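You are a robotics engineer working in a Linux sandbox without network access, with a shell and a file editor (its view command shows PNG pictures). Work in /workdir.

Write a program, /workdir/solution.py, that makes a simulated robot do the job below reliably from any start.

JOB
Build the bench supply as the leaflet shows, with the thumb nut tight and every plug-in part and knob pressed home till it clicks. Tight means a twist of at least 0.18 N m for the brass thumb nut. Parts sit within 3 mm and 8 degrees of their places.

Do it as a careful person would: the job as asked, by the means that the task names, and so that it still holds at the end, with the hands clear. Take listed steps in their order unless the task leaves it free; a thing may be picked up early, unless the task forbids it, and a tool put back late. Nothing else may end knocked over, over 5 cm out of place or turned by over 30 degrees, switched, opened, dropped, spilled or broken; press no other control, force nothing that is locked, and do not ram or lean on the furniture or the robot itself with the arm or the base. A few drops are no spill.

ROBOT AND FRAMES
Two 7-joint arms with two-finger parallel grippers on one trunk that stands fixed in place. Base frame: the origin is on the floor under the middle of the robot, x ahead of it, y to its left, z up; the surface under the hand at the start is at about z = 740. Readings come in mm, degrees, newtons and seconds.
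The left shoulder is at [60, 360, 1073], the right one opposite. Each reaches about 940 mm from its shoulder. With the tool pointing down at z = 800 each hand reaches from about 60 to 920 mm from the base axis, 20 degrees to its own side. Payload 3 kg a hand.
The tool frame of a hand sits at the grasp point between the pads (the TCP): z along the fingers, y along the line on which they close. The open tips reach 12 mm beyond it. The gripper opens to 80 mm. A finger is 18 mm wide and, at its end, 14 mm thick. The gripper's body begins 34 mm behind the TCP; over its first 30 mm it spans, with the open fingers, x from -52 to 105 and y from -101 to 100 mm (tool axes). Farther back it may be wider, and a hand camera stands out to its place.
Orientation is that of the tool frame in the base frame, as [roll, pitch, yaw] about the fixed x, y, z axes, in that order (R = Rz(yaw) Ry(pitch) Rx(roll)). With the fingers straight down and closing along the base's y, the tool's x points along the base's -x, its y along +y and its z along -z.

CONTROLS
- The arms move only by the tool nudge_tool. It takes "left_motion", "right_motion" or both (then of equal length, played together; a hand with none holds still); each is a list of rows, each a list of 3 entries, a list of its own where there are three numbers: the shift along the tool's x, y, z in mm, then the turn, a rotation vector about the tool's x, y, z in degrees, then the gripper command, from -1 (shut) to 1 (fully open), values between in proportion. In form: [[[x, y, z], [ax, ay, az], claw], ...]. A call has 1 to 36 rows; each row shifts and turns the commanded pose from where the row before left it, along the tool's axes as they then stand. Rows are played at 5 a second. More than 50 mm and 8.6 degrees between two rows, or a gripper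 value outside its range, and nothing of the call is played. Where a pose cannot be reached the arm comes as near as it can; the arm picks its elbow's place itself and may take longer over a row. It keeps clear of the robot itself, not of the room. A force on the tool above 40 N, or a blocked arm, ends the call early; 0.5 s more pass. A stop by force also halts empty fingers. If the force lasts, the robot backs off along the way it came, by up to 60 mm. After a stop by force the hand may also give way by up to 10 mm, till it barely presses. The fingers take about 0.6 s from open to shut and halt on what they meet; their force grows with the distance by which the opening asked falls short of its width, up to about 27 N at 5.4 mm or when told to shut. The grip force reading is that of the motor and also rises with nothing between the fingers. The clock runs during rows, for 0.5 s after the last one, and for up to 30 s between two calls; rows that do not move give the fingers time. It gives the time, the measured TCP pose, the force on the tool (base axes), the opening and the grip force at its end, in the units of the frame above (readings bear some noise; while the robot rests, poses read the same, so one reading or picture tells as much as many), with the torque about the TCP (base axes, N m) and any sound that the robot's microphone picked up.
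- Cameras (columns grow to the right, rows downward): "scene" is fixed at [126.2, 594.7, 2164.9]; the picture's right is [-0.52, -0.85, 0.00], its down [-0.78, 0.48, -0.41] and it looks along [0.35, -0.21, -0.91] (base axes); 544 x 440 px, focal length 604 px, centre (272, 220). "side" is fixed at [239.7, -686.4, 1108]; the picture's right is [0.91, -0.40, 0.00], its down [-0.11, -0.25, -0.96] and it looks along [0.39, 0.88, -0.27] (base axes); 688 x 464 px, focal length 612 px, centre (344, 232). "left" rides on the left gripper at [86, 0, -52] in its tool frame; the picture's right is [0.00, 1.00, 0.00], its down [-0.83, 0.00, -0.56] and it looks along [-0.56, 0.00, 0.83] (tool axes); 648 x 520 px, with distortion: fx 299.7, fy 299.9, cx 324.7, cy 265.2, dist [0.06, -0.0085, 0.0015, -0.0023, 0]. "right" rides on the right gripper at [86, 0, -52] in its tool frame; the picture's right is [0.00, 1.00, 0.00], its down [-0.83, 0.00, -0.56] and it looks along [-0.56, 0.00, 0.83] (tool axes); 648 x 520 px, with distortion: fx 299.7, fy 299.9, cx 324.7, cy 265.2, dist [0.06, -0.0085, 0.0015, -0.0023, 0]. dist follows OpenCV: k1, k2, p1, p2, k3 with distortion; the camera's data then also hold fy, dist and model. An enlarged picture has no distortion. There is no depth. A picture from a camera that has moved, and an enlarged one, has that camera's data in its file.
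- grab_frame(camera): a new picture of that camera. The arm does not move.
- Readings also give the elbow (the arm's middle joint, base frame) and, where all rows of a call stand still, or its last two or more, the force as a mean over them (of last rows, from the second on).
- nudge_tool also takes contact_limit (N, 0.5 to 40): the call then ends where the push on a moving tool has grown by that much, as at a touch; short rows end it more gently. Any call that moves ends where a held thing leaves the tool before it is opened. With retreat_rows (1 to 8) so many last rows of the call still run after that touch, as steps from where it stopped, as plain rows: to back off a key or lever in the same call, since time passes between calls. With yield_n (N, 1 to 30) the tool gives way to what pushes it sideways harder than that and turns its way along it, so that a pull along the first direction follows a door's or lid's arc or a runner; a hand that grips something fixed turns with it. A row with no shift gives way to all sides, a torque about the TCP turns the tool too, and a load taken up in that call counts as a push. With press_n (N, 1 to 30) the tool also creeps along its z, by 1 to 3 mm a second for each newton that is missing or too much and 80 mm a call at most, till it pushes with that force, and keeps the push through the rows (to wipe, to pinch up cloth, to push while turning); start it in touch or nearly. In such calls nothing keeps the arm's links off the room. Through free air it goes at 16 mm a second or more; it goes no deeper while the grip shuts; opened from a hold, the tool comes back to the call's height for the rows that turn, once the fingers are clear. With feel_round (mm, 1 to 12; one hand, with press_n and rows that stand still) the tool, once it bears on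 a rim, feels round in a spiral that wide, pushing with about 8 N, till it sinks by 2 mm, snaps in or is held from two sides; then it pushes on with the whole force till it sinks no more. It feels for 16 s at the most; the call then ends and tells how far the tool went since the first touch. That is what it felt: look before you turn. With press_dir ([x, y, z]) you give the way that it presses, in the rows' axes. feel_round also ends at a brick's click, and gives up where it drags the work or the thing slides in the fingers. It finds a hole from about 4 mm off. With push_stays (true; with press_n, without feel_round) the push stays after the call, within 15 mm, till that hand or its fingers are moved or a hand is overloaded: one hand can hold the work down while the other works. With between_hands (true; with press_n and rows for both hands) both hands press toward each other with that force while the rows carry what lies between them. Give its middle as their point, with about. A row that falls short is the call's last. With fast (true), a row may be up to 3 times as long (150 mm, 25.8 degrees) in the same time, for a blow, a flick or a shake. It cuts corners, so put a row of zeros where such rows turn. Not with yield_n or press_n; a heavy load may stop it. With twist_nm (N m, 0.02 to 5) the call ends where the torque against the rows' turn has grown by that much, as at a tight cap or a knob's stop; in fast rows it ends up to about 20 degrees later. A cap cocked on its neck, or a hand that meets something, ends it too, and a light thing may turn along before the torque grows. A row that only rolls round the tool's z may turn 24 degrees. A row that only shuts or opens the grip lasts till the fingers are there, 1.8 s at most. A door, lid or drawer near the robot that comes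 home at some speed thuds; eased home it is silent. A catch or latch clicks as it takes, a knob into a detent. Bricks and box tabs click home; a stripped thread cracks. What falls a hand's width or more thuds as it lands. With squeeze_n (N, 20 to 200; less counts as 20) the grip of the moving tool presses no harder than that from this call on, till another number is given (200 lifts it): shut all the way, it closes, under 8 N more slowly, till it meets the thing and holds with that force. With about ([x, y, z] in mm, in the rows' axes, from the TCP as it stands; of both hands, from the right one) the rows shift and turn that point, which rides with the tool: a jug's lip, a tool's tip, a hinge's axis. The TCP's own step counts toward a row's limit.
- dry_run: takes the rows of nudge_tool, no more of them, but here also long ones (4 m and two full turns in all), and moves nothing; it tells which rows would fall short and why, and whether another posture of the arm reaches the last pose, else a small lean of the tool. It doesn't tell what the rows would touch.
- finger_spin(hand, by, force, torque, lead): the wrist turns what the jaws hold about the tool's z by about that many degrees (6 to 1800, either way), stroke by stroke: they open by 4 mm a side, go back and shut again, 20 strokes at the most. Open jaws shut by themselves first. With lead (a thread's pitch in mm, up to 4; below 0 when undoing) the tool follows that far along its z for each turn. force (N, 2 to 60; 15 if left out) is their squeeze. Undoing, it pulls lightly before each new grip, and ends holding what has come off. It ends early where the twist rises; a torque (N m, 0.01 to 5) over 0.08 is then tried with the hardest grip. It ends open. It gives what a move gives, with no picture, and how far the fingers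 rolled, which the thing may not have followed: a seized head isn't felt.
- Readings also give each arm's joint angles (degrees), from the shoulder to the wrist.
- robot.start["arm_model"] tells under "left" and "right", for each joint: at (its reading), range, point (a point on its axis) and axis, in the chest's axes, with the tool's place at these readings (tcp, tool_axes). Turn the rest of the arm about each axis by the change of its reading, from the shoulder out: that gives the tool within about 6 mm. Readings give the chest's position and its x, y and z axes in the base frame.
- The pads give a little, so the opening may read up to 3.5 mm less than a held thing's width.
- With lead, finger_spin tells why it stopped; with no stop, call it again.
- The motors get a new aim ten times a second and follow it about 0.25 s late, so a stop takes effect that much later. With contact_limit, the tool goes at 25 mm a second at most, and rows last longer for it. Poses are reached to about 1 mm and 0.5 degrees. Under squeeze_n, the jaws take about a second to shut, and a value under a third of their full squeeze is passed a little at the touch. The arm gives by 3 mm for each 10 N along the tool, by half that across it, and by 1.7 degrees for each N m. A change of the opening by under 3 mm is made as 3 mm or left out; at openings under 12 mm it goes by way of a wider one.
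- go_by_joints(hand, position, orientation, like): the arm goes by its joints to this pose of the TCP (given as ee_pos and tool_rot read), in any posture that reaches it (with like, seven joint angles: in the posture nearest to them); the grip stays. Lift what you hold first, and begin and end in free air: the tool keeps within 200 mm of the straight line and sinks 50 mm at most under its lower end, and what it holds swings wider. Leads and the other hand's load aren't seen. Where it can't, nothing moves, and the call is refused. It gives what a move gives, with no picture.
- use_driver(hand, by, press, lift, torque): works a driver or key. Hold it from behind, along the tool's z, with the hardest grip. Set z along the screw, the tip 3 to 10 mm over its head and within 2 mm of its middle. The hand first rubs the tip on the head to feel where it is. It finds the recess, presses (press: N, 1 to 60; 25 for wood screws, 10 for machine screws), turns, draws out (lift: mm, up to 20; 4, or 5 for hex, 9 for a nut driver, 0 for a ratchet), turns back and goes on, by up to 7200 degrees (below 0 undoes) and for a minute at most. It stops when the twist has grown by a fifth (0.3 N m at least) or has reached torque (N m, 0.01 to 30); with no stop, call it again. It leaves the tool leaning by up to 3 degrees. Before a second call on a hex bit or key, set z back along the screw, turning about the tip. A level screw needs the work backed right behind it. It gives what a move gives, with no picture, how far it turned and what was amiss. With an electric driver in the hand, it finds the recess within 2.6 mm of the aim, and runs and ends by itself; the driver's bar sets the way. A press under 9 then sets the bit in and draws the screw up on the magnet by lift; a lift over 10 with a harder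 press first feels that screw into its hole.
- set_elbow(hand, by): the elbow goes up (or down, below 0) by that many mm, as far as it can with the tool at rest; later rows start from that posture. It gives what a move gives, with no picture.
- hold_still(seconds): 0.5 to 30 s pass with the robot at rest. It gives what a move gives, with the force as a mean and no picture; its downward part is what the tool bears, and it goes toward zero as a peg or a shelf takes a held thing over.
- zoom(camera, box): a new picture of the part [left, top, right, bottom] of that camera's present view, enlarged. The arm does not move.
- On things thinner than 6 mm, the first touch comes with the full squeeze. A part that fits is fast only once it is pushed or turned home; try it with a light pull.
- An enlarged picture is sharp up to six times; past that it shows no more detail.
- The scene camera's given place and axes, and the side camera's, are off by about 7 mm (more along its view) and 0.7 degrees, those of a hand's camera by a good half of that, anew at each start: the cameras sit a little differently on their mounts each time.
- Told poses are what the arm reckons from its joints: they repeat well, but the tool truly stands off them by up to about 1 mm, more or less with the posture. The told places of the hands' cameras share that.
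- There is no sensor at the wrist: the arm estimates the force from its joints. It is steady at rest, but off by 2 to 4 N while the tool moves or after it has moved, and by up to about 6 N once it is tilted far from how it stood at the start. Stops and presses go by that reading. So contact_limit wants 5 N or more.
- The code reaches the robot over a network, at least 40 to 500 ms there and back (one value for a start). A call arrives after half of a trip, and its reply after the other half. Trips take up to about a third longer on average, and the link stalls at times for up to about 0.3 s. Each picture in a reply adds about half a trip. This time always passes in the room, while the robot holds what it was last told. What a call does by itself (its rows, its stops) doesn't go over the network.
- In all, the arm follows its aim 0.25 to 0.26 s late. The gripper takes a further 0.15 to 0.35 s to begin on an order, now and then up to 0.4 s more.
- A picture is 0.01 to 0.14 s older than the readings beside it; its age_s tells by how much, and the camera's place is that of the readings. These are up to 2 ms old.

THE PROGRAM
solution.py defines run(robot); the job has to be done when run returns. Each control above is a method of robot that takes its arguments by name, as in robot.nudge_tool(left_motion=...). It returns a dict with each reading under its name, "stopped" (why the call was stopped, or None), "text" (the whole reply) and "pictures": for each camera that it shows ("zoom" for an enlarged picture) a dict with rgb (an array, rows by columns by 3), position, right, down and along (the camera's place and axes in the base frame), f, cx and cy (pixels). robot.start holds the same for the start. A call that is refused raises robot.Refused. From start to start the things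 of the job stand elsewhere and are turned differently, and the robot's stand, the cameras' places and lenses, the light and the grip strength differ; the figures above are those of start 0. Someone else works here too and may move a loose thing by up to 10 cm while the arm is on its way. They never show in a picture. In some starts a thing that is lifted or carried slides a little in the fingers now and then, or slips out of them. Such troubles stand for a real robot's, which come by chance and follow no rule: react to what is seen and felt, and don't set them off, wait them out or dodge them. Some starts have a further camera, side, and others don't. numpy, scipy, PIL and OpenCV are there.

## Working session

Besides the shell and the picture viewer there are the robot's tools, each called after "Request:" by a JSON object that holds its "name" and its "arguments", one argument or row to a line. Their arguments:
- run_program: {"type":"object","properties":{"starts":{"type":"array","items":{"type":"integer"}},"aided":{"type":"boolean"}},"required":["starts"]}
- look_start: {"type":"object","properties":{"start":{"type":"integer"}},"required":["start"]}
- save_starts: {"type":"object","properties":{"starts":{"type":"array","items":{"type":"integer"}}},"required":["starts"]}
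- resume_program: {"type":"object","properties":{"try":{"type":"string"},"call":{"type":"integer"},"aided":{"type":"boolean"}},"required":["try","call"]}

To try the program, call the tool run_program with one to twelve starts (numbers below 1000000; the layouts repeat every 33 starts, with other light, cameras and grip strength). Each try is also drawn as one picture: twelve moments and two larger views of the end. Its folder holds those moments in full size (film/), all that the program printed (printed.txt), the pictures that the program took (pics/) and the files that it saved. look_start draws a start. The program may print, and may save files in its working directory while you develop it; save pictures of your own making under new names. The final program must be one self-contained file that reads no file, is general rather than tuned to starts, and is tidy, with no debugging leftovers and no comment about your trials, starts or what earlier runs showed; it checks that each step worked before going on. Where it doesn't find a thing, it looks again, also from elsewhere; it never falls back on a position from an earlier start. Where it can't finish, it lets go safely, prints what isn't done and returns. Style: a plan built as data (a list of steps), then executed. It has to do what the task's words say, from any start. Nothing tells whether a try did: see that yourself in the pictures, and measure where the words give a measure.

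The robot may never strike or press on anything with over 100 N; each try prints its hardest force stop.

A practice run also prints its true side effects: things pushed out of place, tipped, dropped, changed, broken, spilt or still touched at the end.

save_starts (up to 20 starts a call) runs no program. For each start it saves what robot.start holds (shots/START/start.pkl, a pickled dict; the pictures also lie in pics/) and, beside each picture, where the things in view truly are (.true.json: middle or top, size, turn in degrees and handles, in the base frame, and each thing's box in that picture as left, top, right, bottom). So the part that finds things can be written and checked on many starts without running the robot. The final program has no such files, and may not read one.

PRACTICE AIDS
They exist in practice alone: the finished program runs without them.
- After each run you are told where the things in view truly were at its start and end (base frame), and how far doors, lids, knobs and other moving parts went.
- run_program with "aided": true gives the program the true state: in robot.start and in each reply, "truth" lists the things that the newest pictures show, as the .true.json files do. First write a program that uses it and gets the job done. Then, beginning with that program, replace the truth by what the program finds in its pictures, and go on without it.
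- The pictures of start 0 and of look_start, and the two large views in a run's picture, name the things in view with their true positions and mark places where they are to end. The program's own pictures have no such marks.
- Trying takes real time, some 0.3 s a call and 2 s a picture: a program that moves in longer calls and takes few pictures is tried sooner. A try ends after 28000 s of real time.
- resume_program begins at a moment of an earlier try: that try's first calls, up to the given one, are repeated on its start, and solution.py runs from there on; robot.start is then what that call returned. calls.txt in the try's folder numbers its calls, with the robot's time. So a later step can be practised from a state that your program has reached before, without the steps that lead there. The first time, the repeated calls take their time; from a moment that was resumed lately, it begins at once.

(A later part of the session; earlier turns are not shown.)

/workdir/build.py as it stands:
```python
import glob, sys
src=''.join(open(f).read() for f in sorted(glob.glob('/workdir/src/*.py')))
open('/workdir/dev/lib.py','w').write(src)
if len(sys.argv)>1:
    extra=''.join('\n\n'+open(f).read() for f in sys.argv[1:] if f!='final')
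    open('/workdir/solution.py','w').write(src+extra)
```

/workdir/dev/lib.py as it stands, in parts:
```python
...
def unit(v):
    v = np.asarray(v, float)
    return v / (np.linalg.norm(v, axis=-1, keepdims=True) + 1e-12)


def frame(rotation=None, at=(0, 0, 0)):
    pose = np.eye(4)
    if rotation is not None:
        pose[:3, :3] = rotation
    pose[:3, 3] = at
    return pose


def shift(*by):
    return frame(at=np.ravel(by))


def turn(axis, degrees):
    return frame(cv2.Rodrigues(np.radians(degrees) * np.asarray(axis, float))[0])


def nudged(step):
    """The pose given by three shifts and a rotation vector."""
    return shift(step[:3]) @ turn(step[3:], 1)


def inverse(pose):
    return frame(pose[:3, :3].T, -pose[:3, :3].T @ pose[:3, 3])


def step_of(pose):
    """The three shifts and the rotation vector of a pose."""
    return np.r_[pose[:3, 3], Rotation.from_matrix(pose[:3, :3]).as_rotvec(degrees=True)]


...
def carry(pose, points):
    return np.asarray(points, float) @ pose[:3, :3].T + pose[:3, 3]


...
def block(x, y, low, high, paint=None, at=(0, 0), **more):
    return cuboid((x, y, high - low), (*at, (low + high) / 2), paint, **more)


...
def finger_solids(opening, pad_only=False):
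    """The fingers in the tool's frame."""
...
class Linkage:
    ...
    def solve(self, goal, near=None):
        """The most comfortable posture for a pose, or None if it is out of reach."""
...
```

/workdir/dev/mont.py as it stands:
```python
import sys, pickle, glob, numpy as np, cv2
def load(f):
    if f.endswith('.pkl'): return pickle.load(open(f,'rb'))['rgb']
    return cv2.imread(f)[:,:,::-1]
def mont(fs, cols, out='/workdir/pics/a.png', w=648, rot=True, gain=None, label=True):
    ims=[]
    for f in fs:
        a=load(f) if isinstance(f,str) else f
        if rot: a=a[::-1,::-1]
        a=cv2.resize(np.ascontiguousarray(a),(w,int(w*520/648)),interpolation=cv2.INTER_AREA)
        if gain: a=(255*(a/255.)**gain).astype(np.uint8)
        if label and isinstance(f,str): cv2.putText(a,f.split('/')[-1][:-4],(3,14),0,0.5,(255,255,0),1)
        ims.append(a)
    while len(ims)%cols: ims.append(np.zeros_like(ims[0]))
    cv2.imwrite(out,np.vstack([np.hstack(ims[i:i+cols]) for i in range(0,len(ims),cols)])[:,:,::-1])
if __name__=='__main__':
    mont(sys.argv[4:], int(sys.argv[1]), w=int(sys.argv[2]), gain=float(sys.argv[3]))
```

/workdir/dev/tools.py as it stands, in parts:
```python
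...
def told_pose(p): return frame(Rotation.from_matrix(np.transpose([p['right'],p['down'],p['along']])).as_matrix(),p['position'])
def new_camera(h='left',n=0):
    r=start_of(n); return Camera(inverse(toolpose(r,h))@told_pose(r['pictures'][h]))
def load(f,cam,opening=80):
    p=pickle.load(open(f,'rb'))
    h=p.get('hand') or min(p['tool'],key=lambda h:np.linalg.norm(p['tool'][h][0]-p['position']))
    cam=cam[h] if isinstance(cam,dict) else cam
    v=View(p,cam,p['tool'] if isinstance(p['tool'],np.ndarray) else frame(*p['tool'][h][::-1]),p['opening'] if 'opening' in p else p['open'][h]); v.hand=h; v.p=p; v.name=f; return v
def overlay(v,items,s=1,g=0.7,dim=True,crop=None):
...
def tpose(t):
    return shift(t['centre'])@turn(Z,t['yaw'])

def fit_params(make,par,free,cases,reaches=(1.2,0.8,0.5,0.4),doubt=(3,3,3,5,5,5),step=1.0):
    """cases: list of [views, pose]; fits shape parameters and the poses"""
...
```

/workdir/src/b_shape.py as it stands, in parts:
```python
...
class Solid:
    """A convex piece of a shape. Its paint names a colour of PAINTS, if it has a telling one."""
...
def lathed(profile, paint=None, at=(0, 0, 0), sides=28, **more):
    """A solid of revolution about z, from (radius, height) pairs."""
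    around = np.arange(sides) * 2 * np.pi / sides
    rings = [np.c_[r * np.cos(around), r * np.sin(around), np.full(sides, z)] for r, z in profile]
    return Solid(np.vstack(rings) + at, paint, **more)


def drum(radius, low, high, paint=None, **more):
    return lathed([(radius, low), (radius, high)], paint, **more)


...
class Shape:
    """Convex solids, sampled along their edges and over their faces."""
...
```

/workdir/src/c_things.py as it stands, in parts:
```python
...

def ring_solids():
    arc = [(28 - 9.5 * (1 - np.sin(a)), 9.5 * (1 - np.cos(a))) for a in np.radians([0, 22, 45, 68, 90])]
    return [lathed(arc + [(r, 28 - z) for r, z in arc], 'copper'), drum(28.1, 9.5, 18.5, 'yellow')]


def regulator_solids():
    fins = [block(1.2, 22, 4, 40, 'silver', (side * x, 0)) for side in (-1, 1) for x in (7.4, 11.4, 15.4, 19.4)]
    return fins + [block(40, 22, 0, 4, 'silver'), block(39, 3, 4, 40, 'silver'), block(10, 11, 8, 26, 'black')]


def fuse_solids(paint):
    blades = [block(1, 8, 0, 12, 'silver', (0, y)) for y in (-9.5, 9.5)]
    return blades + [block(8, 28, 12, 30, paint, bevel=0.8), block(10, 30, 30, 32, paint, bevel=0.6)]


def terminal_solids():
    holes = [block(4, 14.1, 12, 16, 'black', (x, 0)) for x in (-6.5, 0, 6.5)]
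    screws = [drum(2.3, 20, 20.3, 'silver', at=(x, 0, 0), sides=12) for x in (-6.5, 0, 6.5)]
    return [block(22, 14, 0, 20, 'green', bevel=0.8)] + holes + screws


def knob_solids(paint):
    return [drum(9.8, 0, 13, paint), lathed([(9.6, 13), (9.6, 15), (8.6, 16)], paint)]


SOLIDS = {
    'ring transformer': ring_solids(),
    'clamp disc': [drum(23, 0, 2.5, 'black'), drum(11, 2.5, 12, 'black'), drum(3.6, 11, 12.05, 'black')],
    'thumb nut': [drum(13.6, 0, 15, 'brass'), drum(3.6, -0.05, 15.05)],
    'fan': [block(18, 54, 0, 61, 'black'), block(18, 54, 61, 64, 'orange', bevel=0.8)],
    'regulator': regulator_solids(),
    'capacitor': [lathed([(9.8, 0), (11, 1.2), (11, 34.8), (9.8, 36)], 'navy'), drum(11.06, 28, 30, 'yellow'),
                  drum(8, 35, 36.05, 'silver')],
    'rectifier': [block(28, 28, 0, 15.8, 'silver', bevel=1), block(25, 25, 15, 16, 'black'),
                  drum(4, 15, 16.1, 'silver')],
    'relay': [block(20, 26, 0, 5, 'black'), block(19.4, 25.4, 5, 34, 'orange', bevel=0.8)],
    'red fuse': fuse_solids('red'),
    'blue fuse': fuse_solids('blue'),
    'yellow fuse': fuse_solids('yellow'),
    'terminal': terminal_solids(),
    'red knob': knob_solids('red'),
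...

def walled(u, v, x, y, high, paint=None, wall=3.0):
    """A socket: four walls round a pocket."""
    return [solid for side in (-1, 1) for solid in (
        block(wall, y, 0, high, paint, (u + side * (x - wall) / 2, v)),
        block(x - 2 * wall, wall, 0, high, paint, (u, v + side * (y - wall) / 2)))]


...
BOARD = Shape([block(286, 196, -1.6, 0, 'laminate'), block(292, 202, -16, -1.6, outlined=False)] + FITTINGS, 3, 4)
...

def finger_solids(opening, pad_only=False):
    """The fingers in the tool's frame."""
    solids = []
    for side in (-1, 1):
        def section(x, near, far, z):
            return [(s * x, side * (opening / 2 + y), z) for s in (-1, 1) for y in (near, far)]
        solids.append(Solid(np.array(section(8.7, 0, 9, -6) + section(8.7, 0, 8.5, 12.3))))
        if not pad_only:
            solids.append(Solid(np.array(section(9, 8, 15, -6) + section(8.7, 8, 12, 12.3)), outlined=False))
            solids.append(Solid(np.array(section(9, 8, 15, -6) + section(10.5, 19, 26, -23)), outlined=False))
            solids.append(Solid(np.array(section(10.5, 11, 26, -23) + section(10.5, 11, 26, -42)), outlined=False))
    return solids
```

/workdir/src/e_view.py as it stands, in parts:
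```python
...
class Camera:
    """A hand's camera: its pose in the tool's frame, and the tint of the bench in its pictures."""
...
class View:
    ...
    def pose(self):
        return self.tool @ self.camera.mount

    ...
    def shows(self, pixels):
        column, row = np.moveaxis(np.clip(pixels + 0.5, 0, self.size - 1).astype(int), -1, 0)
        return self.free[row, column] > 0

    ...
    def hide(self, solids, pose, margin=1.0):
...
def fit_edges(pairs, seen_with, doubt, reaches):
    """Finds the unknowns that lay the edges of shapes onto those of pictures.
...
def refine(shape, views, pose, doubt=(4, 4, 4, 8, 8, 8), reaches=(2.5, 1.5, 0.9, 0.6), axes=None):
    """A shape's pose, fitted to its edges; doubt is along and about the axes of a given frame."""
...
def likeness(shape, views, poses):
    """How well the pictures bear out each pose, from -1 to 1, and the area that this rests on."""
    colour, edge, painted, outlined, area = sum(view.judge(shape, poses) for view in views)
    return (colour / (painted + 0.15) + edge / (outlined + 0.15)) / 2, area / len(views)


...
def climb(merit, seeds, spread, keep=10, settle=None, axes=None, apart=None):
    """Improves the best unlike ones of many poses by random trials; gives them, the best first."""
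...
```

View /workdir/pics/a.png

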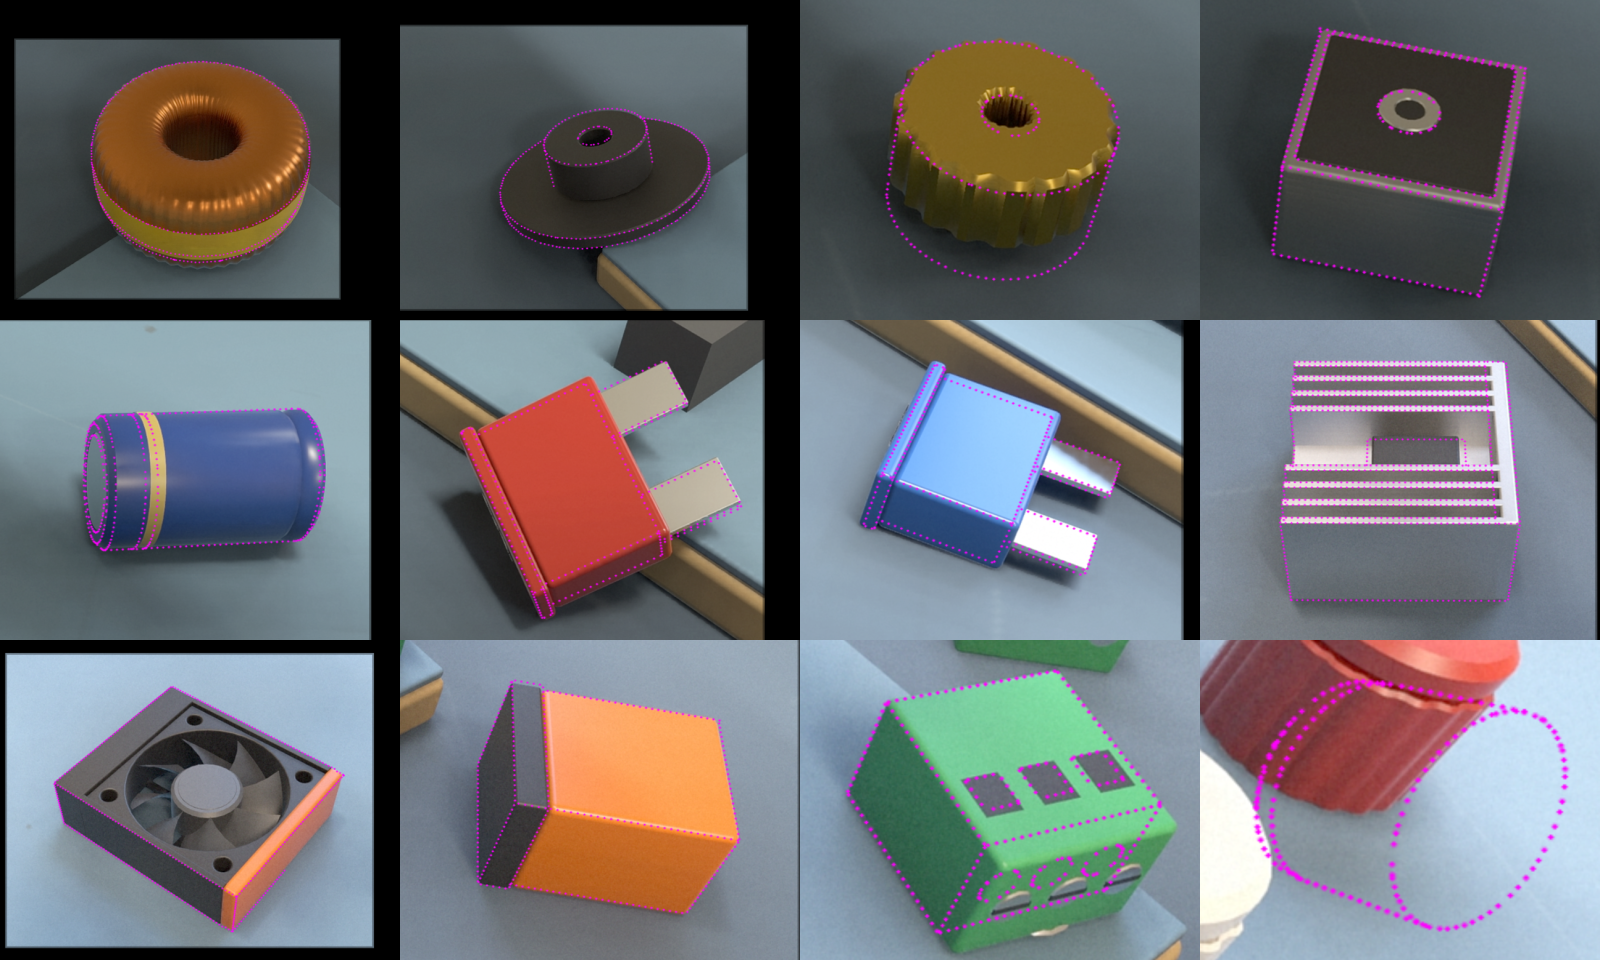

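```bash
cd /workdir/dev; cat > t.py <<'E'
from tools import *
M=pickle.load(open('mounts.pkl','rb')); cams={h:Camera(M[0,h]) for h in('left','right')}
P=pickle.load(open('poses0.pkl','rb'))
def views(f):
    W=[load(f'/workdir/runs/005_start0/{f.strip("2")}{i}.pkl',cams) for i in range(3)]
    for v in W: v.hide(finger_solids(v.opening),v.tool)
    return W
def tri(W,px):
    D=[carry(frame(v.pose[:3,:3]),unit(np.linalg.inv(v.lens)@[648-p[0]*648/520,520-p[1]*648/520,1])) for v,p in zip(W,px)]
    return np.linalg.solve(sum(np.eye(3)-np.outer(d,d) for d in D),sum((np.eye(3)-np.outer(d,d))@v.pose[:3,3] for d,v in zip(D,W)))
ims=[]
def go(names,make,par,h,fixed=(),poses=None,doubt=(3,3,3,5,5,5)):
    cs=[[views(f),poses[i] if poses else P[f][1]@shift(0,0,-h/2)] for i,f in enumerate(names)]
    print(names,end=' '); fit_params(make,par,[k for k in par if k not in fixed],cs,(1.5,1.2,.8,.5,.4),doubt)
    S=Shape(make(par),1,3)
    print('    ',[(c[1][:3,3].round(2).tolist(),round(float(carry(c[1],S.corners)[:,2].min()),2)) for c in cs])
    ims.append(overlay(cs[-1][0][2],[(S,cs[-1][1])],crop=(carry(cs[-1][1],S.middle),S.size.max()*.75)))
flat=(3,3,.01,.01,.01,5)
go(['nut'],lambda p:[lathed([(p['r'],p['a']),(p['r'],p['h']-.6),(p['r']-.6,p['h'])]),drum(p['hole'],10,p['h']+.05)],dict(r=13.6,a=5,h=15,hole=3.8),15,poses=[shift(672.7,688.1,740)],doubt=flat)
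W=views('knob'); a=tri(W,[(220,125),(283,117),(192,152)]); b=tri(W,[(338,385),(150,215),(460,185)]); print(a,b)
go(['knob','knob'],lambda p:[drum(p['r'],0,p['a']),lathed([(p['r2'],p['a']),(p['r2'],p['b']),(p['r3'],p['h'])])],dict(r=10,a=14.5,r2=9.8,b=17,r3=8.8,h=18),0,poses=[shift(*a[:2],752),shift(*b[:2],752)],doubt=flat)
go(['term2','term'],lambda p:[block(p['x'],p['y'],0,p['h'],bevel=.8)]+[block(p['w'],p['y']+.1,p['a'],p['b'],at=(x,0)) for x in(-p['d'],0,p['d'])]+[drum(p['r'],p['h']-1,p['h']+.3,at=(x,0,0)) for x in(-p['d'],0,p['d'])],dict(x=22,y=14,h=22,w=4.3,a=12,b=16.5,d=6.7,r=2.3),20.3)
go(['rfuse','bfuse'],lambda p:[block(p['t'],p['w'],0,p['a'],at=(0,y)) for y in(-p['d'],p['d'])]+[block(p['x'],p['y'],p['a'],p['b'],bevel=.8),block(p['X'],p['Y'],p['b'],p['h'],bevel=.6)],dict(t=1,w=8,d=9.5,a=11,x=9,y=28,b=30,X=10,Y=30,h=32),32)
go(['cap'],lambda p:[lathed([(p['r']-1.2,0),(p['r'],1.2),(p['r'],p['h']-p['c']),(p['r']-p['c'],p['h'])]),drum(p['r']+.06,p['a'],p['b']),drum(p['s'],34,p['h']+.05)],dict(r=11,h=36,c=1.2,a=27,b=29.3,s=8),36)
go(['relay'],lambda p:[block(p['x'],p['y'],0,p['a'],bevel=.4),block(p['X'],p['Y'],p['a'],p['h'],bevel=.8)],dict(x=20,y=26,a=5,X=19.8,Y=25.8,h=34),34)
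go(['reg'],lambda p:[block(p['t'],p['y'],p['a'],p['h'],at=(s*(p['x']/2-p['t']/2-i*p['d']),0)) for s in(-1,1) for i in range(4)]+[block(p['x'],p['y'],0,p['a']),block(38,p['w'],p['a'],p['h']),block(p['cx'],p['cy'],p['ca'],p['cb'])],dict(t=1.2,y=22,a=3,h=40,x=40,d=4,w=3,cx=10,cy=11,ca=9,cb=25),40)
go(['disc'],lambda p:[drum(p['r'],0,p['a']),drum(p['s'],p['a'],p['h']),drum(p['hole'],10,p['h']+.05)],dict(r=23,a=2.5,s=11,h=12,hole=3.8),12)
go(['rect'],lambda p:[block(p['x'],p['x'],0,p['h'],bevel=1),block(p['b'],p['b'],14,p['h']+.2),drum(p['r'],14,p['h']+.3)],dict(x=28,h=16,b=25,r=4),16)
go(['fan'],lambda p:[block(p['x'],p['y'],0,p['a']),block(p['X'],p['Y'],p['a'],p['h'],bevel=.8)],dict(x=18,y=54,a=61,X=18,Y=54,h=64),64)
def ring(p):
    arc=[(p['r']-p['c']*(1-np.sin(a)),p['c']*(1-np.cos(a))) for a in np.radians([0,22,45,68,90])]
    return [lathed(arc+[(r,p['h']-z) for r,z in arc]),drum(p['r']+.1,p['a'],p['b'])]
go(['ring'],ring,dict(r=28,c=8,h=28,a=9,b=19),28,poses=[shift(761.4,639.4,752)],doubt=flat)
mont(ims,4,w=400)
E
rm -f ../pics/a.png; python3 t.py
```

```text
['nut'] {'r': 13.69, 'a': 4.84, 'h': 14.91, 'hole': 3.71} med 0.140 601
     [([672.57, 688.24, 740.0], 744.84)]
[591.34 -98.71 769.73] [537.33 -97.96 770.  ]
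['knob', 'knob'] {'r': 10.35, 'a': 14.44, 'r2': 10.94, 'b': 17.08, 'r3': 9.77, 'h': 18.37} med 0.082 839
     [([591.56, -99.35, 752.0], 752.0), ([539.0, -98.49, 752.0], 752.0)]
['term2', 'term'] {'x': 22.14, 'y': 13.88, 'h': 22.99, 'w': 4.39, 'a': 11.92, 'b': 16.9, 'd': 6.95, 'r': 2.1} med 0.076 1419
     [([837.76, -95.81, 747.48], 740.28), ([781.63, -123.51, 759.46], 752.32)]
['rfuse', 'bfuse'] {'t': 0.89, 'w': 7.86, 'd': 9.0, 'a': 10.94, 'x': 8.79, 'y': 29.16, 'b': 29.85, 'X': 10.25, 'Y': 29.81, 'h': 32.47} med 0.062 1617
     [([499.79, 506.62, 762.52], 740.08), ([478.67, 171.73, 744.21], 740.14)]
['cap'] {'r': 10.96, 'h': 36.22, 'c': 1.0, 'a': 27.15, 'b': 29.72, 's': 8.03} med 0.075 909
     [([669.34, 474.32, 763.78], 752.04)]
['relay'] {'x': 20.04, 'y': 25.93, 'a': 4.86, 'X': 19.45, 'Y': 26.1, 'h': 33.83} med 0.057 705
     [([780.35, -176.83, 750.7], 740.61)]
['reg'] {'t': 1.42, 'y': 21.79, 'a': 2.48, 'h': 39.59, 'x': 39.99, 'd': 4.0, 'w': 4.39, 'cx': 9.85, 'cy': 12.16, 'ca': 8.8, 'cb': 24.41} med 0.062 3020
     [([459.39, -52.07, 751.17], 740.27)]
['disc'] {'r': 23.02, 'a': 2.22, 's': 10.91, 'h': 11.2, 'hole': 3.49} med 0.080 890
     [([506.76, 659.34, 747.79], 740.79)]
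['rect'] {'x': 28.17, 'h': 15.74, 'b': 24.88, 'r': 3.9} med 0.090 853
     [([838.77, 561.4, 740.39], 740.12)]
['fan'] {'x': 17.77, 'y': 53.76, 'a': 59.63, 'X': 17.32, 'Y': 54.12, 'h': 63.85} med 0.076 1250
     [([658.67, -19.22, 761.23], 752.26)]
['ring'] {'r': 28.26, 'c': 8.31, 'h': 28.47, 'a': 8.88, 'b': 18.98} med 0.081 1061
     [([761.76, 639.5, 752.0], 752.0)]
```

View /workdir/pics/a.png

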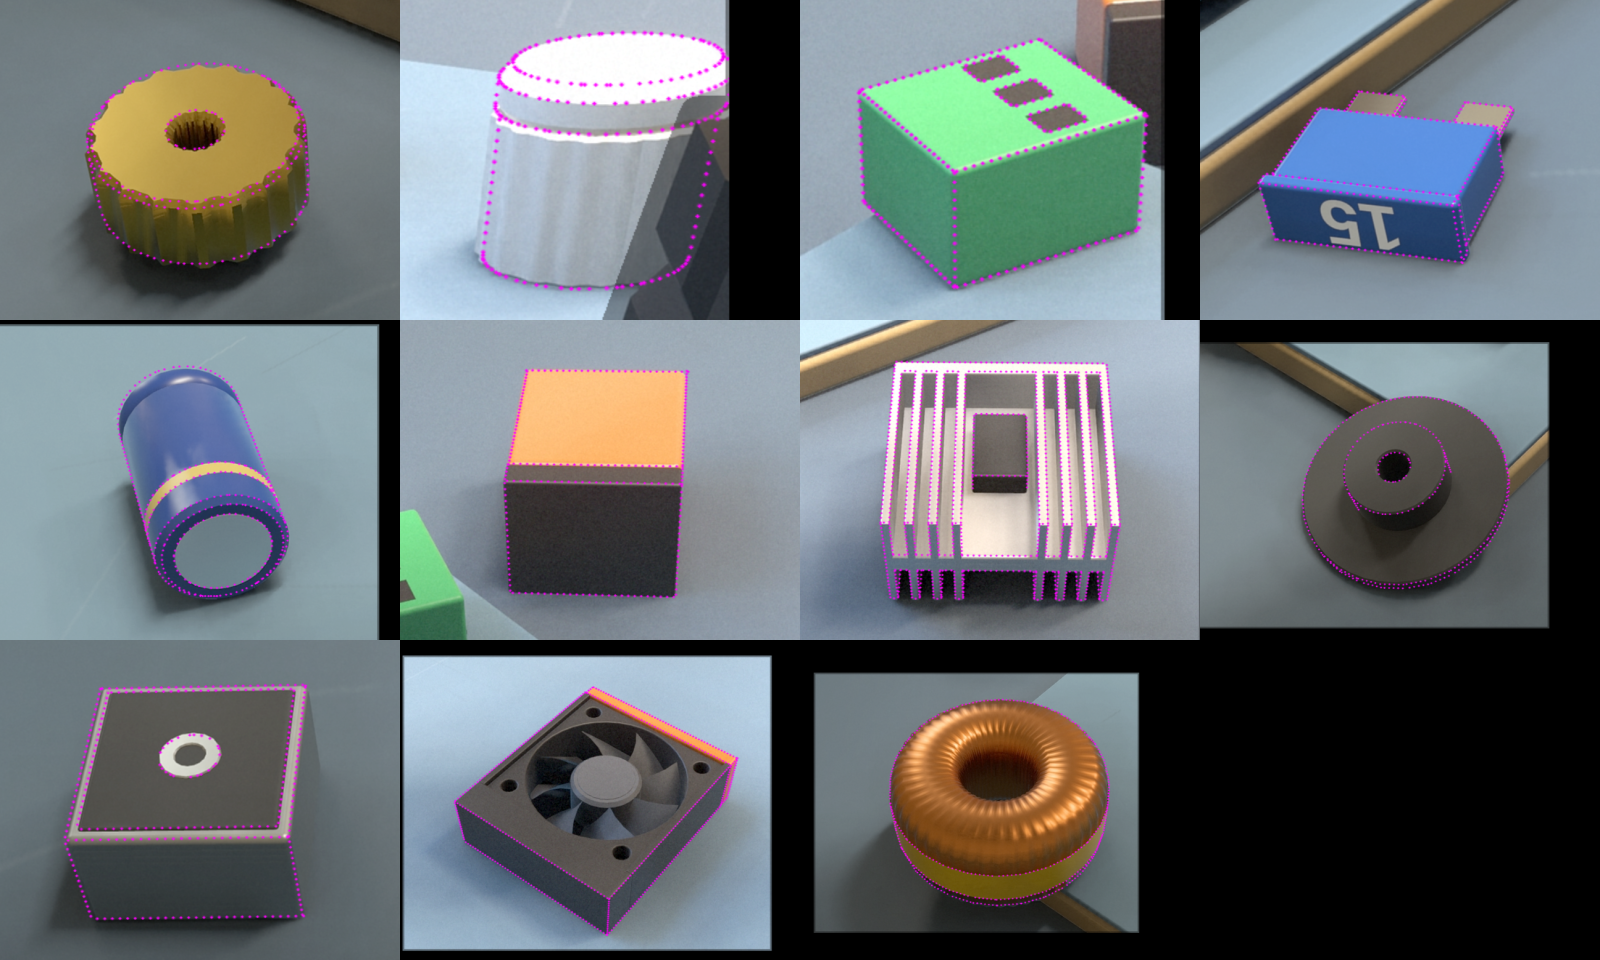

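```bash
cd /workdir; python3 - <<'E'
p='src/c_things.py'; s=open(p).read()
a=s.index('def ring_solids'); b=s.index('def walled')
s=s[:a]+'''def ring_solids():
    arc = [(19.9 + 8.3 * np.sin(a), 8.3 * (1 - np.cos(a))) for a in np.radians([0, 22, 45, 68, 90])]
    return [lathed(arc + [(r, 28.3 - z) for r, z in arc], 'copper'), drum(28.3, 9, 19, 'yellow')]


def regulator_solids():
    fins = [block(1.4, 22, 2.5, 40, 'silver', (side * x, 0))
            for side in (-1, 1) for x in (7.3, 11.3, 15.3, 19.3)]
    return fins + [block(40, 22, 0, 2.5, 'silver'), block(38, 4.4, 2.5, 40, 'silver'),
                   block(10, 12, 9, 24.5, 'black')]


def fuse_solids(paint):
    blades = [block(0.9, 8, 0, 11, 'silver', (0, y)) for y in (-9, 9)]
    return blades + [block(9, 29.1, 11, 30, paint, bevel=0.8), block(10.1, 30, 30, 32.3, paint, bevel=0.6)]


def terminal_solids():
    holes = [block(4.4, 14.1, 12, 17, 'black', (x, 0)) for x in (-7, 0, 7)]
    screws = [drum(2.1, 22, 23.3, 'silver', at=(x, 0, 0), sides=12) for x in (-7, 0, 7)]
    return [block(22.1, 14, 0, 23, 'green', bevel=0.8)] + holes + screws


def knob_solids(paint):
    return [drum(11, 0, 14.2, paint), lathed([(10.9, 14.2), (10.9, 17), (9.8, 18.2)], paint)]


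SOLIDS = {
    'ring transformer': ring_solids(),
    'clamp disc': [drum(23, 0, 2.5, 'black'), drum(11, 2.5, 11.6, 'black'), drum(3.5, -0.05, 11.65)],
    'thumb nut': [drum(7, 0, 5, 'brass'), lathed([(13.7, 5), (13.7, 14.4), (13.1, 15)], 'brass'),
                  drum(3.7, -0.05, 15.05)],
    'fan': [block(18, 54, 0, 60, 'black'), block(17.6, 54, 60, 64, 'orange', bevel=0.8)],
    'regulator': regulator_solids(),
    'capacitor': [lathed([(9, 0), (11, 1.8), (11, 35), (10, 36)], 'navy'), drum(11.06, 27.1, 29.6, 'yellow'),
                  drum(8, 35, 36.05, 'silver')],
    'rectifier': [block(28.1, 28.1, 0, 15.8, 'silver', bevel=1), block(25, 25, 15, 16, 'black'),
                  drum(3.9, 15, 16.1, 'silver')],
    'relay': [block(20, 26, 0, 5, 'black', bevel=0.4), block(19.8, 26, 5, 34, 'orange', bevel=0.8)],
    'red fuse': fuse_solids('red'),
    'blue fuse': fuse_solids('blue'),
    'yellow fuse': fuse_solids('yellow'),
    'terminal': terminal_solids(),
    'red knob': knob_solids('red'),
    'white knob': knob_solids('white'),
}


'''+s[b:]
open(p,'w').write(s)
E
python3 build.py; cd dev; cat > t.py <<'E'
from tools import *
M=pickle.load(open('mounts.pkl','rb')); cam=Camera(M[0,'left'])
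F=[load(f,cam) for f in sorted(glob.glob('/workdir/runs/007_start0/left_f*.pkl'))]
def mk(w):
    def make(p):
        out=[]
        for s in(-1,1):
            sec=lambda x,a,b,z:[(i*x,s*(w/2+y),z) for i in(-1,1) for y in(a,b)]
            out.append(Solid(np.array(sec(p['x'],p['i'],p['o'],p['z0'])+sec(p['x'],p['i'],p['o2'],p['z1']))))
        return out
    return make
ims=[]
for v in F:
    par=dict(x=8.7,i=.3,o=9.5,o2=9.5,z0=-7,z1=10); c=[[[v],v.tool]]
    fit_params(mk(v.opening),par,list(par),c,(1.5,1,.6,.4),(.001,)*6,.5)
    ims.append(overlay(v,[(Shape(mk(v.opening)(par),1),v.tool)],2,g=.5)[300:820,(300 if len(ims)==0 else 648):][:,:648])
mont(ims,2,w=600)
E
rm -f ../pics/a.png; python3 t.py
```

```text
{'x': 10.67, 'i': -0.32, 'o': 8.93, 'o2': 8.91, 'z0': -6.43, 'z1': 8.34} med 0.090 415
{'x': 8.8, 'i': -0.15, 'o': 9.09, 'o2': 9.17, 'z0': -5.42, 'z1': 9.77} med 0.087 315
```

View /workdir/pics/a.png

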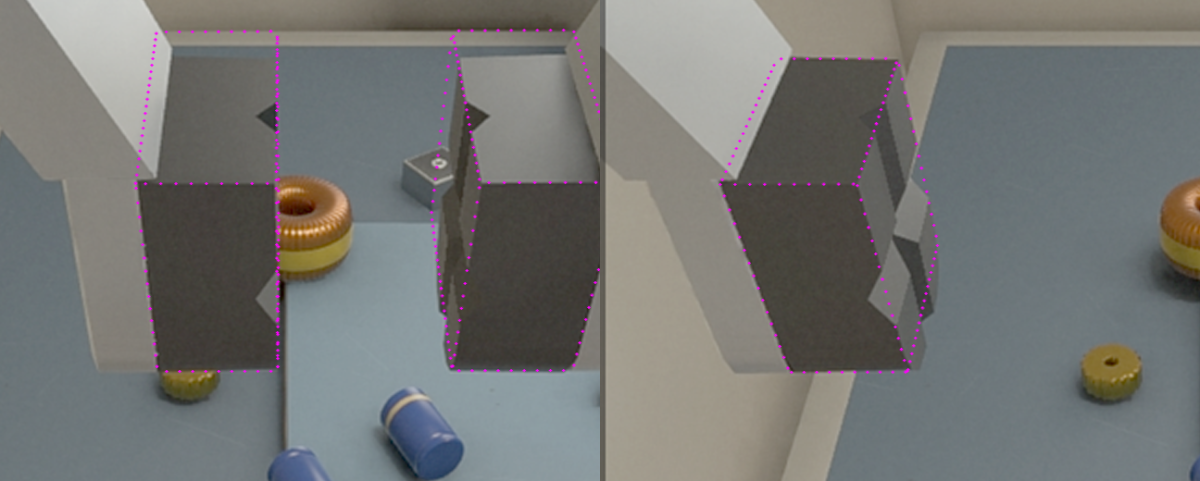

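```bash
cd /workdir; python3 - <<'E'
p='src/c_things.py'; s=open(p).read()
a=s.index('def finger_solids')
s=s[:a]+'''def finger_solids(opening):
    """The two pads and then the rest of the fingers, in the tool's frame."""
    def link(side, *sections):
        return np.array([(sign * x, side * (opening / 2 + y), z)
                         for x, near, far, z in sections for sign in (-1, 1) for y in (near, far)])
    pads = [Solid(link(side, (8.8, 0, 9, -5.4), (8.8, 0, 9, 9.8)), 'black') for side in (-1, 1)]
    return pads + [Solid(link(side, *sections), outlined=False) for side in (-1, 1) for sections in (
        [(8.6, 9, 14.5, -5.4), (8.6, 9, 13, 9.6)],
        [(8.6, 9, 15, -5.4), (10.5, 19, 27, -22)],
        [(10.5, 11, 27, -22), (10.5, 11, 27, -42)])]
'''
open(p,'w').write(s)
E
cat > src/f_find.py <<'E'


# ---------------------------------------------------------------- finding things

def sight_fingers(view):
    """Shifts the mount of a picture's camera till the pads show where they are."""
    pads = Shape(finger_solids(view.opening)[:2], 1, 2)
    offsets = itertools.product(np.arange(-16, 17, 2), np.arange(-12, 13, 1.5), np.arange(-12, 13, 1.5))
    facing = frame(view.camera.mount[:3, :3] @ turn(X, -15)[:3, :3])
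    seeds = [view.tool @ shift(carry(facing, offset[::-1])) for offset in offsets]
    poses, _ = climb(lambda poses: likeness(pads, [view], poses)[0], seeds, [1, 1, 1, 0, 0, 0], keep=20)
    fits = [refine(pads, [view], pose, (2, 2, 2, 0.01, 0.01, 0.01), (1, 0.6, 0.4)) for pose in poses[:5]]
    pose, support = max(fits, key=lambda fit: fit[1])
    view.camera.mount = inverse(pose) @ view.pose
    return support


def calibrate(finger_views, board_views, board):
    """Fits a camera's mount and the board's pose to pictures of the fingers and of the board."""
    camera, mount = board_views[0].camera, board_views[0].camera.mount
    pairs = [(view, Shape(finger_solids(view.opening), 0.4, 20)) for view in finger_views]
    pairs += [(view, BOARD) for view in board_views]

    def seen_with(values):
        tool_seen, moved = nudged(values[:6]) @ inverse(mount), board @ nudged(values[6:])
        tool_seen = inverse(mount) @ nudged(values[:6])
        return [tool_seen if shape is not BOARD else tool_seen @ inverse(view.tool) @ moved
                for view, shape in pairs]

    values, support = fit_edges(pairs, seen_with, (1, 1, 1, 1, 1, 1, 4, 4, 4, 0.02, 0.02, 2),
                                (3, 2, 1.5, 1, 0.7, 0.5))
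    camera.mount = inverse(nudged(values[:6])) @ mount
    return board @ nudged(values[6:]), support
E
sed -i '/tool_seen, moved = nudged/c\        moved = board @ nudged(values[6:])' src/f_find.py
python3 build.py; cd dev; cat > t.py <<'E'
from tools import *
M0=pickle.load(open('mounts.pkl','rb')); M={}
for n in (0,1,5,6):
  for h in('left','right'):
    cam=new_camera(h,n); m0=cam.mount; t=time.time()
    F=[load(f,cam) for f in sorted(glob.glob(f'/workdir/runs/007_start{n}/{h}_f*.pkl'))]
    s0=sight_fingers(F[1]); m1=cam.mount
    V=[load(f,cam) for f in sorted(glob.glob(f'/workdir/runs/007_start{n}/{h}_[bs]*.pkl'))]
    for v in V: v.hide(finger_solids(v.opening),v.tool,1)
    B0=tpose(V[0].p['truth'][0]); B0[2,3]=768
    B,s=calibrate(F,V,B0@nudged(np.array([1,-1,1,0,0,.3])))
    print(n,h,round(s0,2),step_of(inverse(m0)@m1)[:3],step_of(inverse(m0)@cam.mount),step_of(inverse(B0)@B)[[0,1,2,5]],round(s,2),round(time.time()-t,1),step_of(inverse(M0[n,h])@cam.mount)[:3])
    M[n,h]=cam.mount
pickle.dump(M,open('mounts2.pkl','wb'))
E
python3 t.py
```

```text
0 left 0.72 [ 5.93 -0.45  8.12] [ 5.51 -0.38  7.99  0.04  0.21  0.01] [-0.29 -0.17  0.13  0.03] 0.83 1.3 [ 0.11 -0.05 -0.1 ]
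0 right 0.68 [ 2.78  0.24 -2.16] [ 2.47  0.45 -1.93  0.07  0.16 -0.06] [-0.02 -0.07 -0.65 -0.06] 0.79 1.1 [ 0.47 -0.26  0.14]
1 left 0.64 [ 0.37 -2.5   1.95] [ 0.01 -2.07  1.91  0.3   0.16 -0.32] [-0.43 -0.26 -0.11 -0.  ] 0.78 1.3 [-0.77  0.09 -0.09]
1 right 0.65 [4.66 0.43 3.72] [ 3.84  0.5   3.68  0.04  0.36 -0.3 ] [ 0.58  0.55 -0.18 -0.1 ] 0.74 1.0 [ 0.05 -0.92  0.74]
5 left 0.7 [-1.38  1.8  -1.91] [-1.65  1.45 -0.84 -0.41  0.11  0.08] [ 0.41 -0.22 -0.65 -0.29] 0.87 1.2 [ 0.01 -0.31  0.61]
5 right 0.62 [ 5.07 -0.82  1.66] [ 5.54 -0.2   0.99  0.33  0.    0.4 ] [-0.03  0.13  0.08 -0.83] 0.71 0.8 [ 0.73 -0.46  0.03]
6 left 0.59 [-3.58 -0.11  1.55] [-2.89 -0.52  1.57 -0.2  -0.21  0.14] [-0.03 -0.22 -0.5   0.03] 0.72 1.1 [-0.63 -0.42  0.21]
6 right 0.69 [-3.45  0.61  1.08] [-3.53  0.29  0.75  0.03  0.06 -0.06] [ 0.31 -1.83  0.06 -0.07] 0.62 1.2 [ 3.22 -0.17  1.92]
```

```bash
cd /workdir/dev; cat > t.py <<'E'
from tools import *
M=pickle.load(open('mounts2.pkl','rb'))
for n,h in ((6,'right'),(6,'left'),(5,'right')):
    cam=Camera(M[n,h])
    V=[load(f,cam) for f in sorted(glob.glob(f'/workdir/runs/007_start{n}/{h}_[bs]*.pkl'))]
    B0=tpose(V[0].p['truth'][0]); B0[2,3]=768
    for v in V:
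        v.hide(finger_solids(v.opening),v.tool,1)
        R=[refine(BOARD,[v],B0@shift(a,b,0),(5,5,3,.05,.05,1),(4,2.5,1.5,1,.6)) for a in(-3,0,3) for b in(-3,0,3)]
        r=max(R,key=lambda r:r[1]); print(n,v.name[-12:-4],step_of(inverse(B0)@r[0])[[0,1,2,5]],round(r[1],2),np.array([q[1] for q in R]),(inverse(v.tool)@told_pose(v.p))[:3,3])
E
python3 t.py
```

```text
6 right_b0 [-2.24 -0.41  0.02 -0.02] 0.87 [0.87 0.87 0.87 0.67 0.87 0.58 0.43 0.51 0.43] [ 86.42  -0.32 -51.1 ]
6 right_b1 [-0.66 -1.91  0.32  0.05] 0.89 [0.89 0.88 0.5  0.89 0.88 0.49 0.65 0.65 0.4 ] [ 86.91   0.4  -50.76]
6 right_b2 [-1.09 -2.05  0.76 -0.02] 0.88 [0.88 0.88 0.54 0.88 0.88 0.51 0.6  0.63 0.4 ] [ 86.87  -0.06 -50.82]
6 right_b3 [ 0.44 -1.56  0.25 -0.05] 0.9 [0.9  0.56 0.4  0.89 0.9  0.7  0.71 0.7  0.63] [ 86.71   0.24 -50.98]
6 right_s0 [-1.99  0.58  3.03 -0.26] 0.78 [0.6  0.77 0.78 0.55 0.6  0.59 0.54 0.56 0.56] [ 86.39  -0.7  -50.9 ]
6 right_s1 [-1.87  0.02  2.15 -0.24] 0.86 [0.65 0.86 0.86 0.61 0.59 0.6  0.54 0.56 0.55] [ 86.1   -0.26 -50.97]
6 right_s3 [-2.98  0.46  0.94 -0.05] 0.85 [0.67 0.85 0.85 0.64 0.69 0.71 0.58 0.69 0.64] [ 86.58  -0.13 -51.29]
6 /left_b0 [ 0.29 -0.12  0.43  0.06] 0.78 [0.41 0.49 0.48 0.59 0.78 0.78 0.59 0.78 0.58] [ 85.69   0.22 -53.25]
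6 /left_b1 [-0.43 -0.42 -0.77 -0.02] 0.88 [0.63 0.88 0.53 0.62 0.88 0.88 0.49 0.66 0.42] [ 87.52  -0.7  -53.17]
6 /left_b2 [-0.37 -0.21 -0.4  -0.07] 0.87 [0.51 0.63 0.6  0.6  0.87 0.87 0.52 0.87 0.37] [ 86.18   0.44 -53.7 ]
6 /left_b3 [-0.02  0.09 -0.22  0.04] 0.79 [0.45 0.77 0.48 0.79 0.78 0.62 0.56 0.79 0.62] [ 87.    0.9 -53.5]
6 /left_s0 [ 0.48 -0.18 -0.62  0.06] 0.78 [0.53 0.55 0.45 0.63 0.78 0.78 0.63 0.78 0.78] [ 85.88  -0.34 -53.75]
6 /left_s1 [-0.16 -0.1  -0.73  0.05] 0.74 [0.51 0.74 0.56 0.54 0.73 0.73 0.53 0.74 0.74] [ 85.76  -0.97 -53.84]
6 /left_s2 [-2.25 -1.42  0.78 -0.07] 1.0 [1.  1.  1.  1.  1.  1.  0.8 0.8 0.8] [ 86.16  -1.01 -53.47]
6 /left_s4 [ 0.22 -0.37 -1.06 -0.06] 0.81 [0.5  0.61 0.59 0.81 0.81 0.8  0.53 0.8  0.43] [ 86.39  -0.26 -53.75]
6 /left_s5 [ 0.3  -0.3  -1.05  0.04] 0.75 [0.53 0.56 0.62 0.75 0.75 0.75 0.75 0.75 0.5 ] [ 86.09  -0.13 -53.54]
5 right_b0 [ 0.44  0.03  0.57 -0.79] 0.79 [0.79 0.79 0.35 0.79 0.79 0.53 0.61 0.61 0.49] [ 86.44  -0.01 -50.75]
5 right_b1 [-0.1   0.01 -0.12 -0.88] 0.81 [0.72 0.8  0.42 0.81 0.81 0.8  0.42 0.48 0.43] [ 86.52   0.19 -51.2 ]
5 right_b2 [-0.13  0.27  0.32 -0.82] 0.78 [0.78 0.77 0.44 0.78 0.77 0.47 0.53 0.59 0.43] [ 86.97   0.14 -51.18]
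5 right_s0 [-5.42  1.7   0.16 -0.78] 0.98 [0.42 0.98 0.98 0.42 0.98 0.84 0.   0.84 0.87] [ 86.72  -0.09 -51.04]
5 right_s1 [-2.59  1.02  1.17 -0.78] 0.78 [0.78 0.78 0.48 0.61 0.62 0.51 0.43 0.6  0.44] [ 86.28   0.09 -50.96]
5 right_s3 [-3. -3.  0.  0.] 0.0 [0. 0. 0. 0. 0. 0. 0. 0. 0.] [ 86.46   0.13 -51.06]
```

```bash
cd /workdir; python3 - <<'E'
p='src/f_find.py'; s=open(p).read()
a=s.index('def calibrate')
s=s[:a]+'''def align(shape, views, pose, spread, doubt, reaches=(2.5, 1.5, 0.9, 0.6)):
    """A flat-lying shape's pose, searched for within spread (mm) of a guess, and its support."""
    steps = np.linspace(-spread, spread, int(spread / 1.2) * 2 + 1)
    seeds = [shift(x, y, 0) @ pose for x in steps for y in steps]
    turns = np.degrees(spread / shape.size.max()) / 3
    poses, _ = climb(lambda poses: likeness(shape, views, poses)[0], seeds,
                     [1.5, 1.5, min(doubt[2], 1.5), 0, 0, turns], keep=8,
                     apart=lambda pose, others: distances(pose, others).min() > 2.5)
    return max((refine(shape, views, pose, doubt, reaches) for pose in poses[:3]), key=lambda fit: fit[1])


def distances(pose, others):
    return np.linalg.norm(others[:, :3, 3] - pose[:3, 3], axis=1)


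def calibrate(finger_views, board_views, board):
    """Fits a camera's mount and the board's pose to pictures of the fingers and of the board."""
    camera = board_views[0].camera
    pairs = [(view, Shape(finger_solids(view.opening), 0.4, 20)) for view in finger_views]
    found = [inverse(camera.mount)] * len(pairs)
    for view in board_views:
        pose, support = align(BOARD, [view], board, 8, (4, 4, 4, 0.5, 0.5, 1))
        if support > 0.6:
            pairs.append((view, BOARD))
            found.append(inverse(view.pose) @ pose)
    if len(pairs) < len(finger_views) + 2:
        return board, 0.0

    def seen_with(values):
        tool_seen, moved = inverse(camera.mount) @ nudged(values[:6]), board @ nudged(values[6:])
        return [tool_seen @ inverse(view.tool) @ moved if shape is BOARD else tool_seen for view, shape in pairs]

    def misses(values):
        rows = [values / doubt]
        for (view, shape), seen, alone in zip(pairs, seen_with(values), found):
            points = shape.edge[::25]
            pixels = view.pixels(carry(alone, points))
            rows.append((view.pixels(carry(seen, points)) - pixels)[view.shows(pixels)].ravel())
        return np.concatenate(rows)

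    doubt = np.array([1, 1, 1, 1, 1, 1, 6, 6, 6, 0.02, 0.02, 2])
    rough = least_squares(misses, np.zeros(12), loss='soft_l1').x
    rest, support = fit_edges(pairs, lambda values: seen_with(rough + values), doubt, (1.2, 0.8, 0.5))
    camera.mount = inverse(nudged((rough + rest)[:6])) @ camera.mount
    return board @ nudged((rough + rest)[6:]), support
'''
open(p,'w').write(s)
E
python3 build.py; cd dev; cat > t.py <<'E'
from tools import *
M={}; t=time.time(); BOARD.aspects; print(time.time()-t)
for n in (0,1,5,6):
  for h in('left','right'):
    cam=new_camera(h,n); m0=cam.mount; t=time.time()
    F=[load(f,cam) for f in sorted(glob.glob(f'/workdir/runs/007_start{n}/{h}_f*.pkl'))]
    s0=sight_fingers(F[1]); m1=cam.mount
    V=[load(f,cam) for f in sorted(glob.glob(f'/workdir/runs/007_start{n}/{h}_b*.pkl'))]
    for v in V: v.hide(finger_solids(v.opening),v.tool,1)
    B0=tpose(V[0].p['truth'][0]); B0[2,3]=768
    B,s=calibrate(F,V,B0@nudged(np.array([2,-2,0,0,0,.3])))
    print(n,h,step_of(inverse(m0)@cam.mount),step_of(inverse(B0)@B)[[0,1,2,5]],round(s,2),round(time.time()-t,1))
    M[n,h]=cam.mount
    S=[load(f,cam) for f in sorted(glob.glob(f'/workdir/runs/007_start{n}/{h}_s*.pkl'))]; o=[]
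    for v in S:
        l=np.log(v.rgb[::4,::4].reshape(-1,3)+4.); c=np.c_[l[:,0]-l[:,1],l[:,2]-l[:,1]]; m=(c[:,1]-c[:,0]>0.15)&(c[:,1]-c[:,0]<0.9)&(c[:,0]<-.05)
        o.append(np.r_[np.median(c[m],0),np.median(l[m,1])])
    print('     ',*o)
pickle.dump(M,open('mounts2.pkl','wb'))
E
python3 t.py
```

```text
Traceback (most recent call last):
  File "/workdir/dev/t.py", line 2, in <module>
    M={}; t=time.time(); BOARD.aspects; print(time.time()-t)
                         ^^^^^^^^^^^^^
  File "/workdir/dev/lib.py", line 221, in aspects
    edges.append(shown[spread(90 * (1 + outline) / (1 + outline).sum())[0]])
                       ~~~~~~^^^^^^^^^^^^^^^^^^^^^^^^^^^^^^^^^^^^^^^^^^
  File "/workdir/dev/lib.py", line 130, in spread
    marks = np.arange(0.5, ends[-1])
                           ~~~~^^^^
IndexError: index -1 is out of bounds for axis 0 with size 0
```

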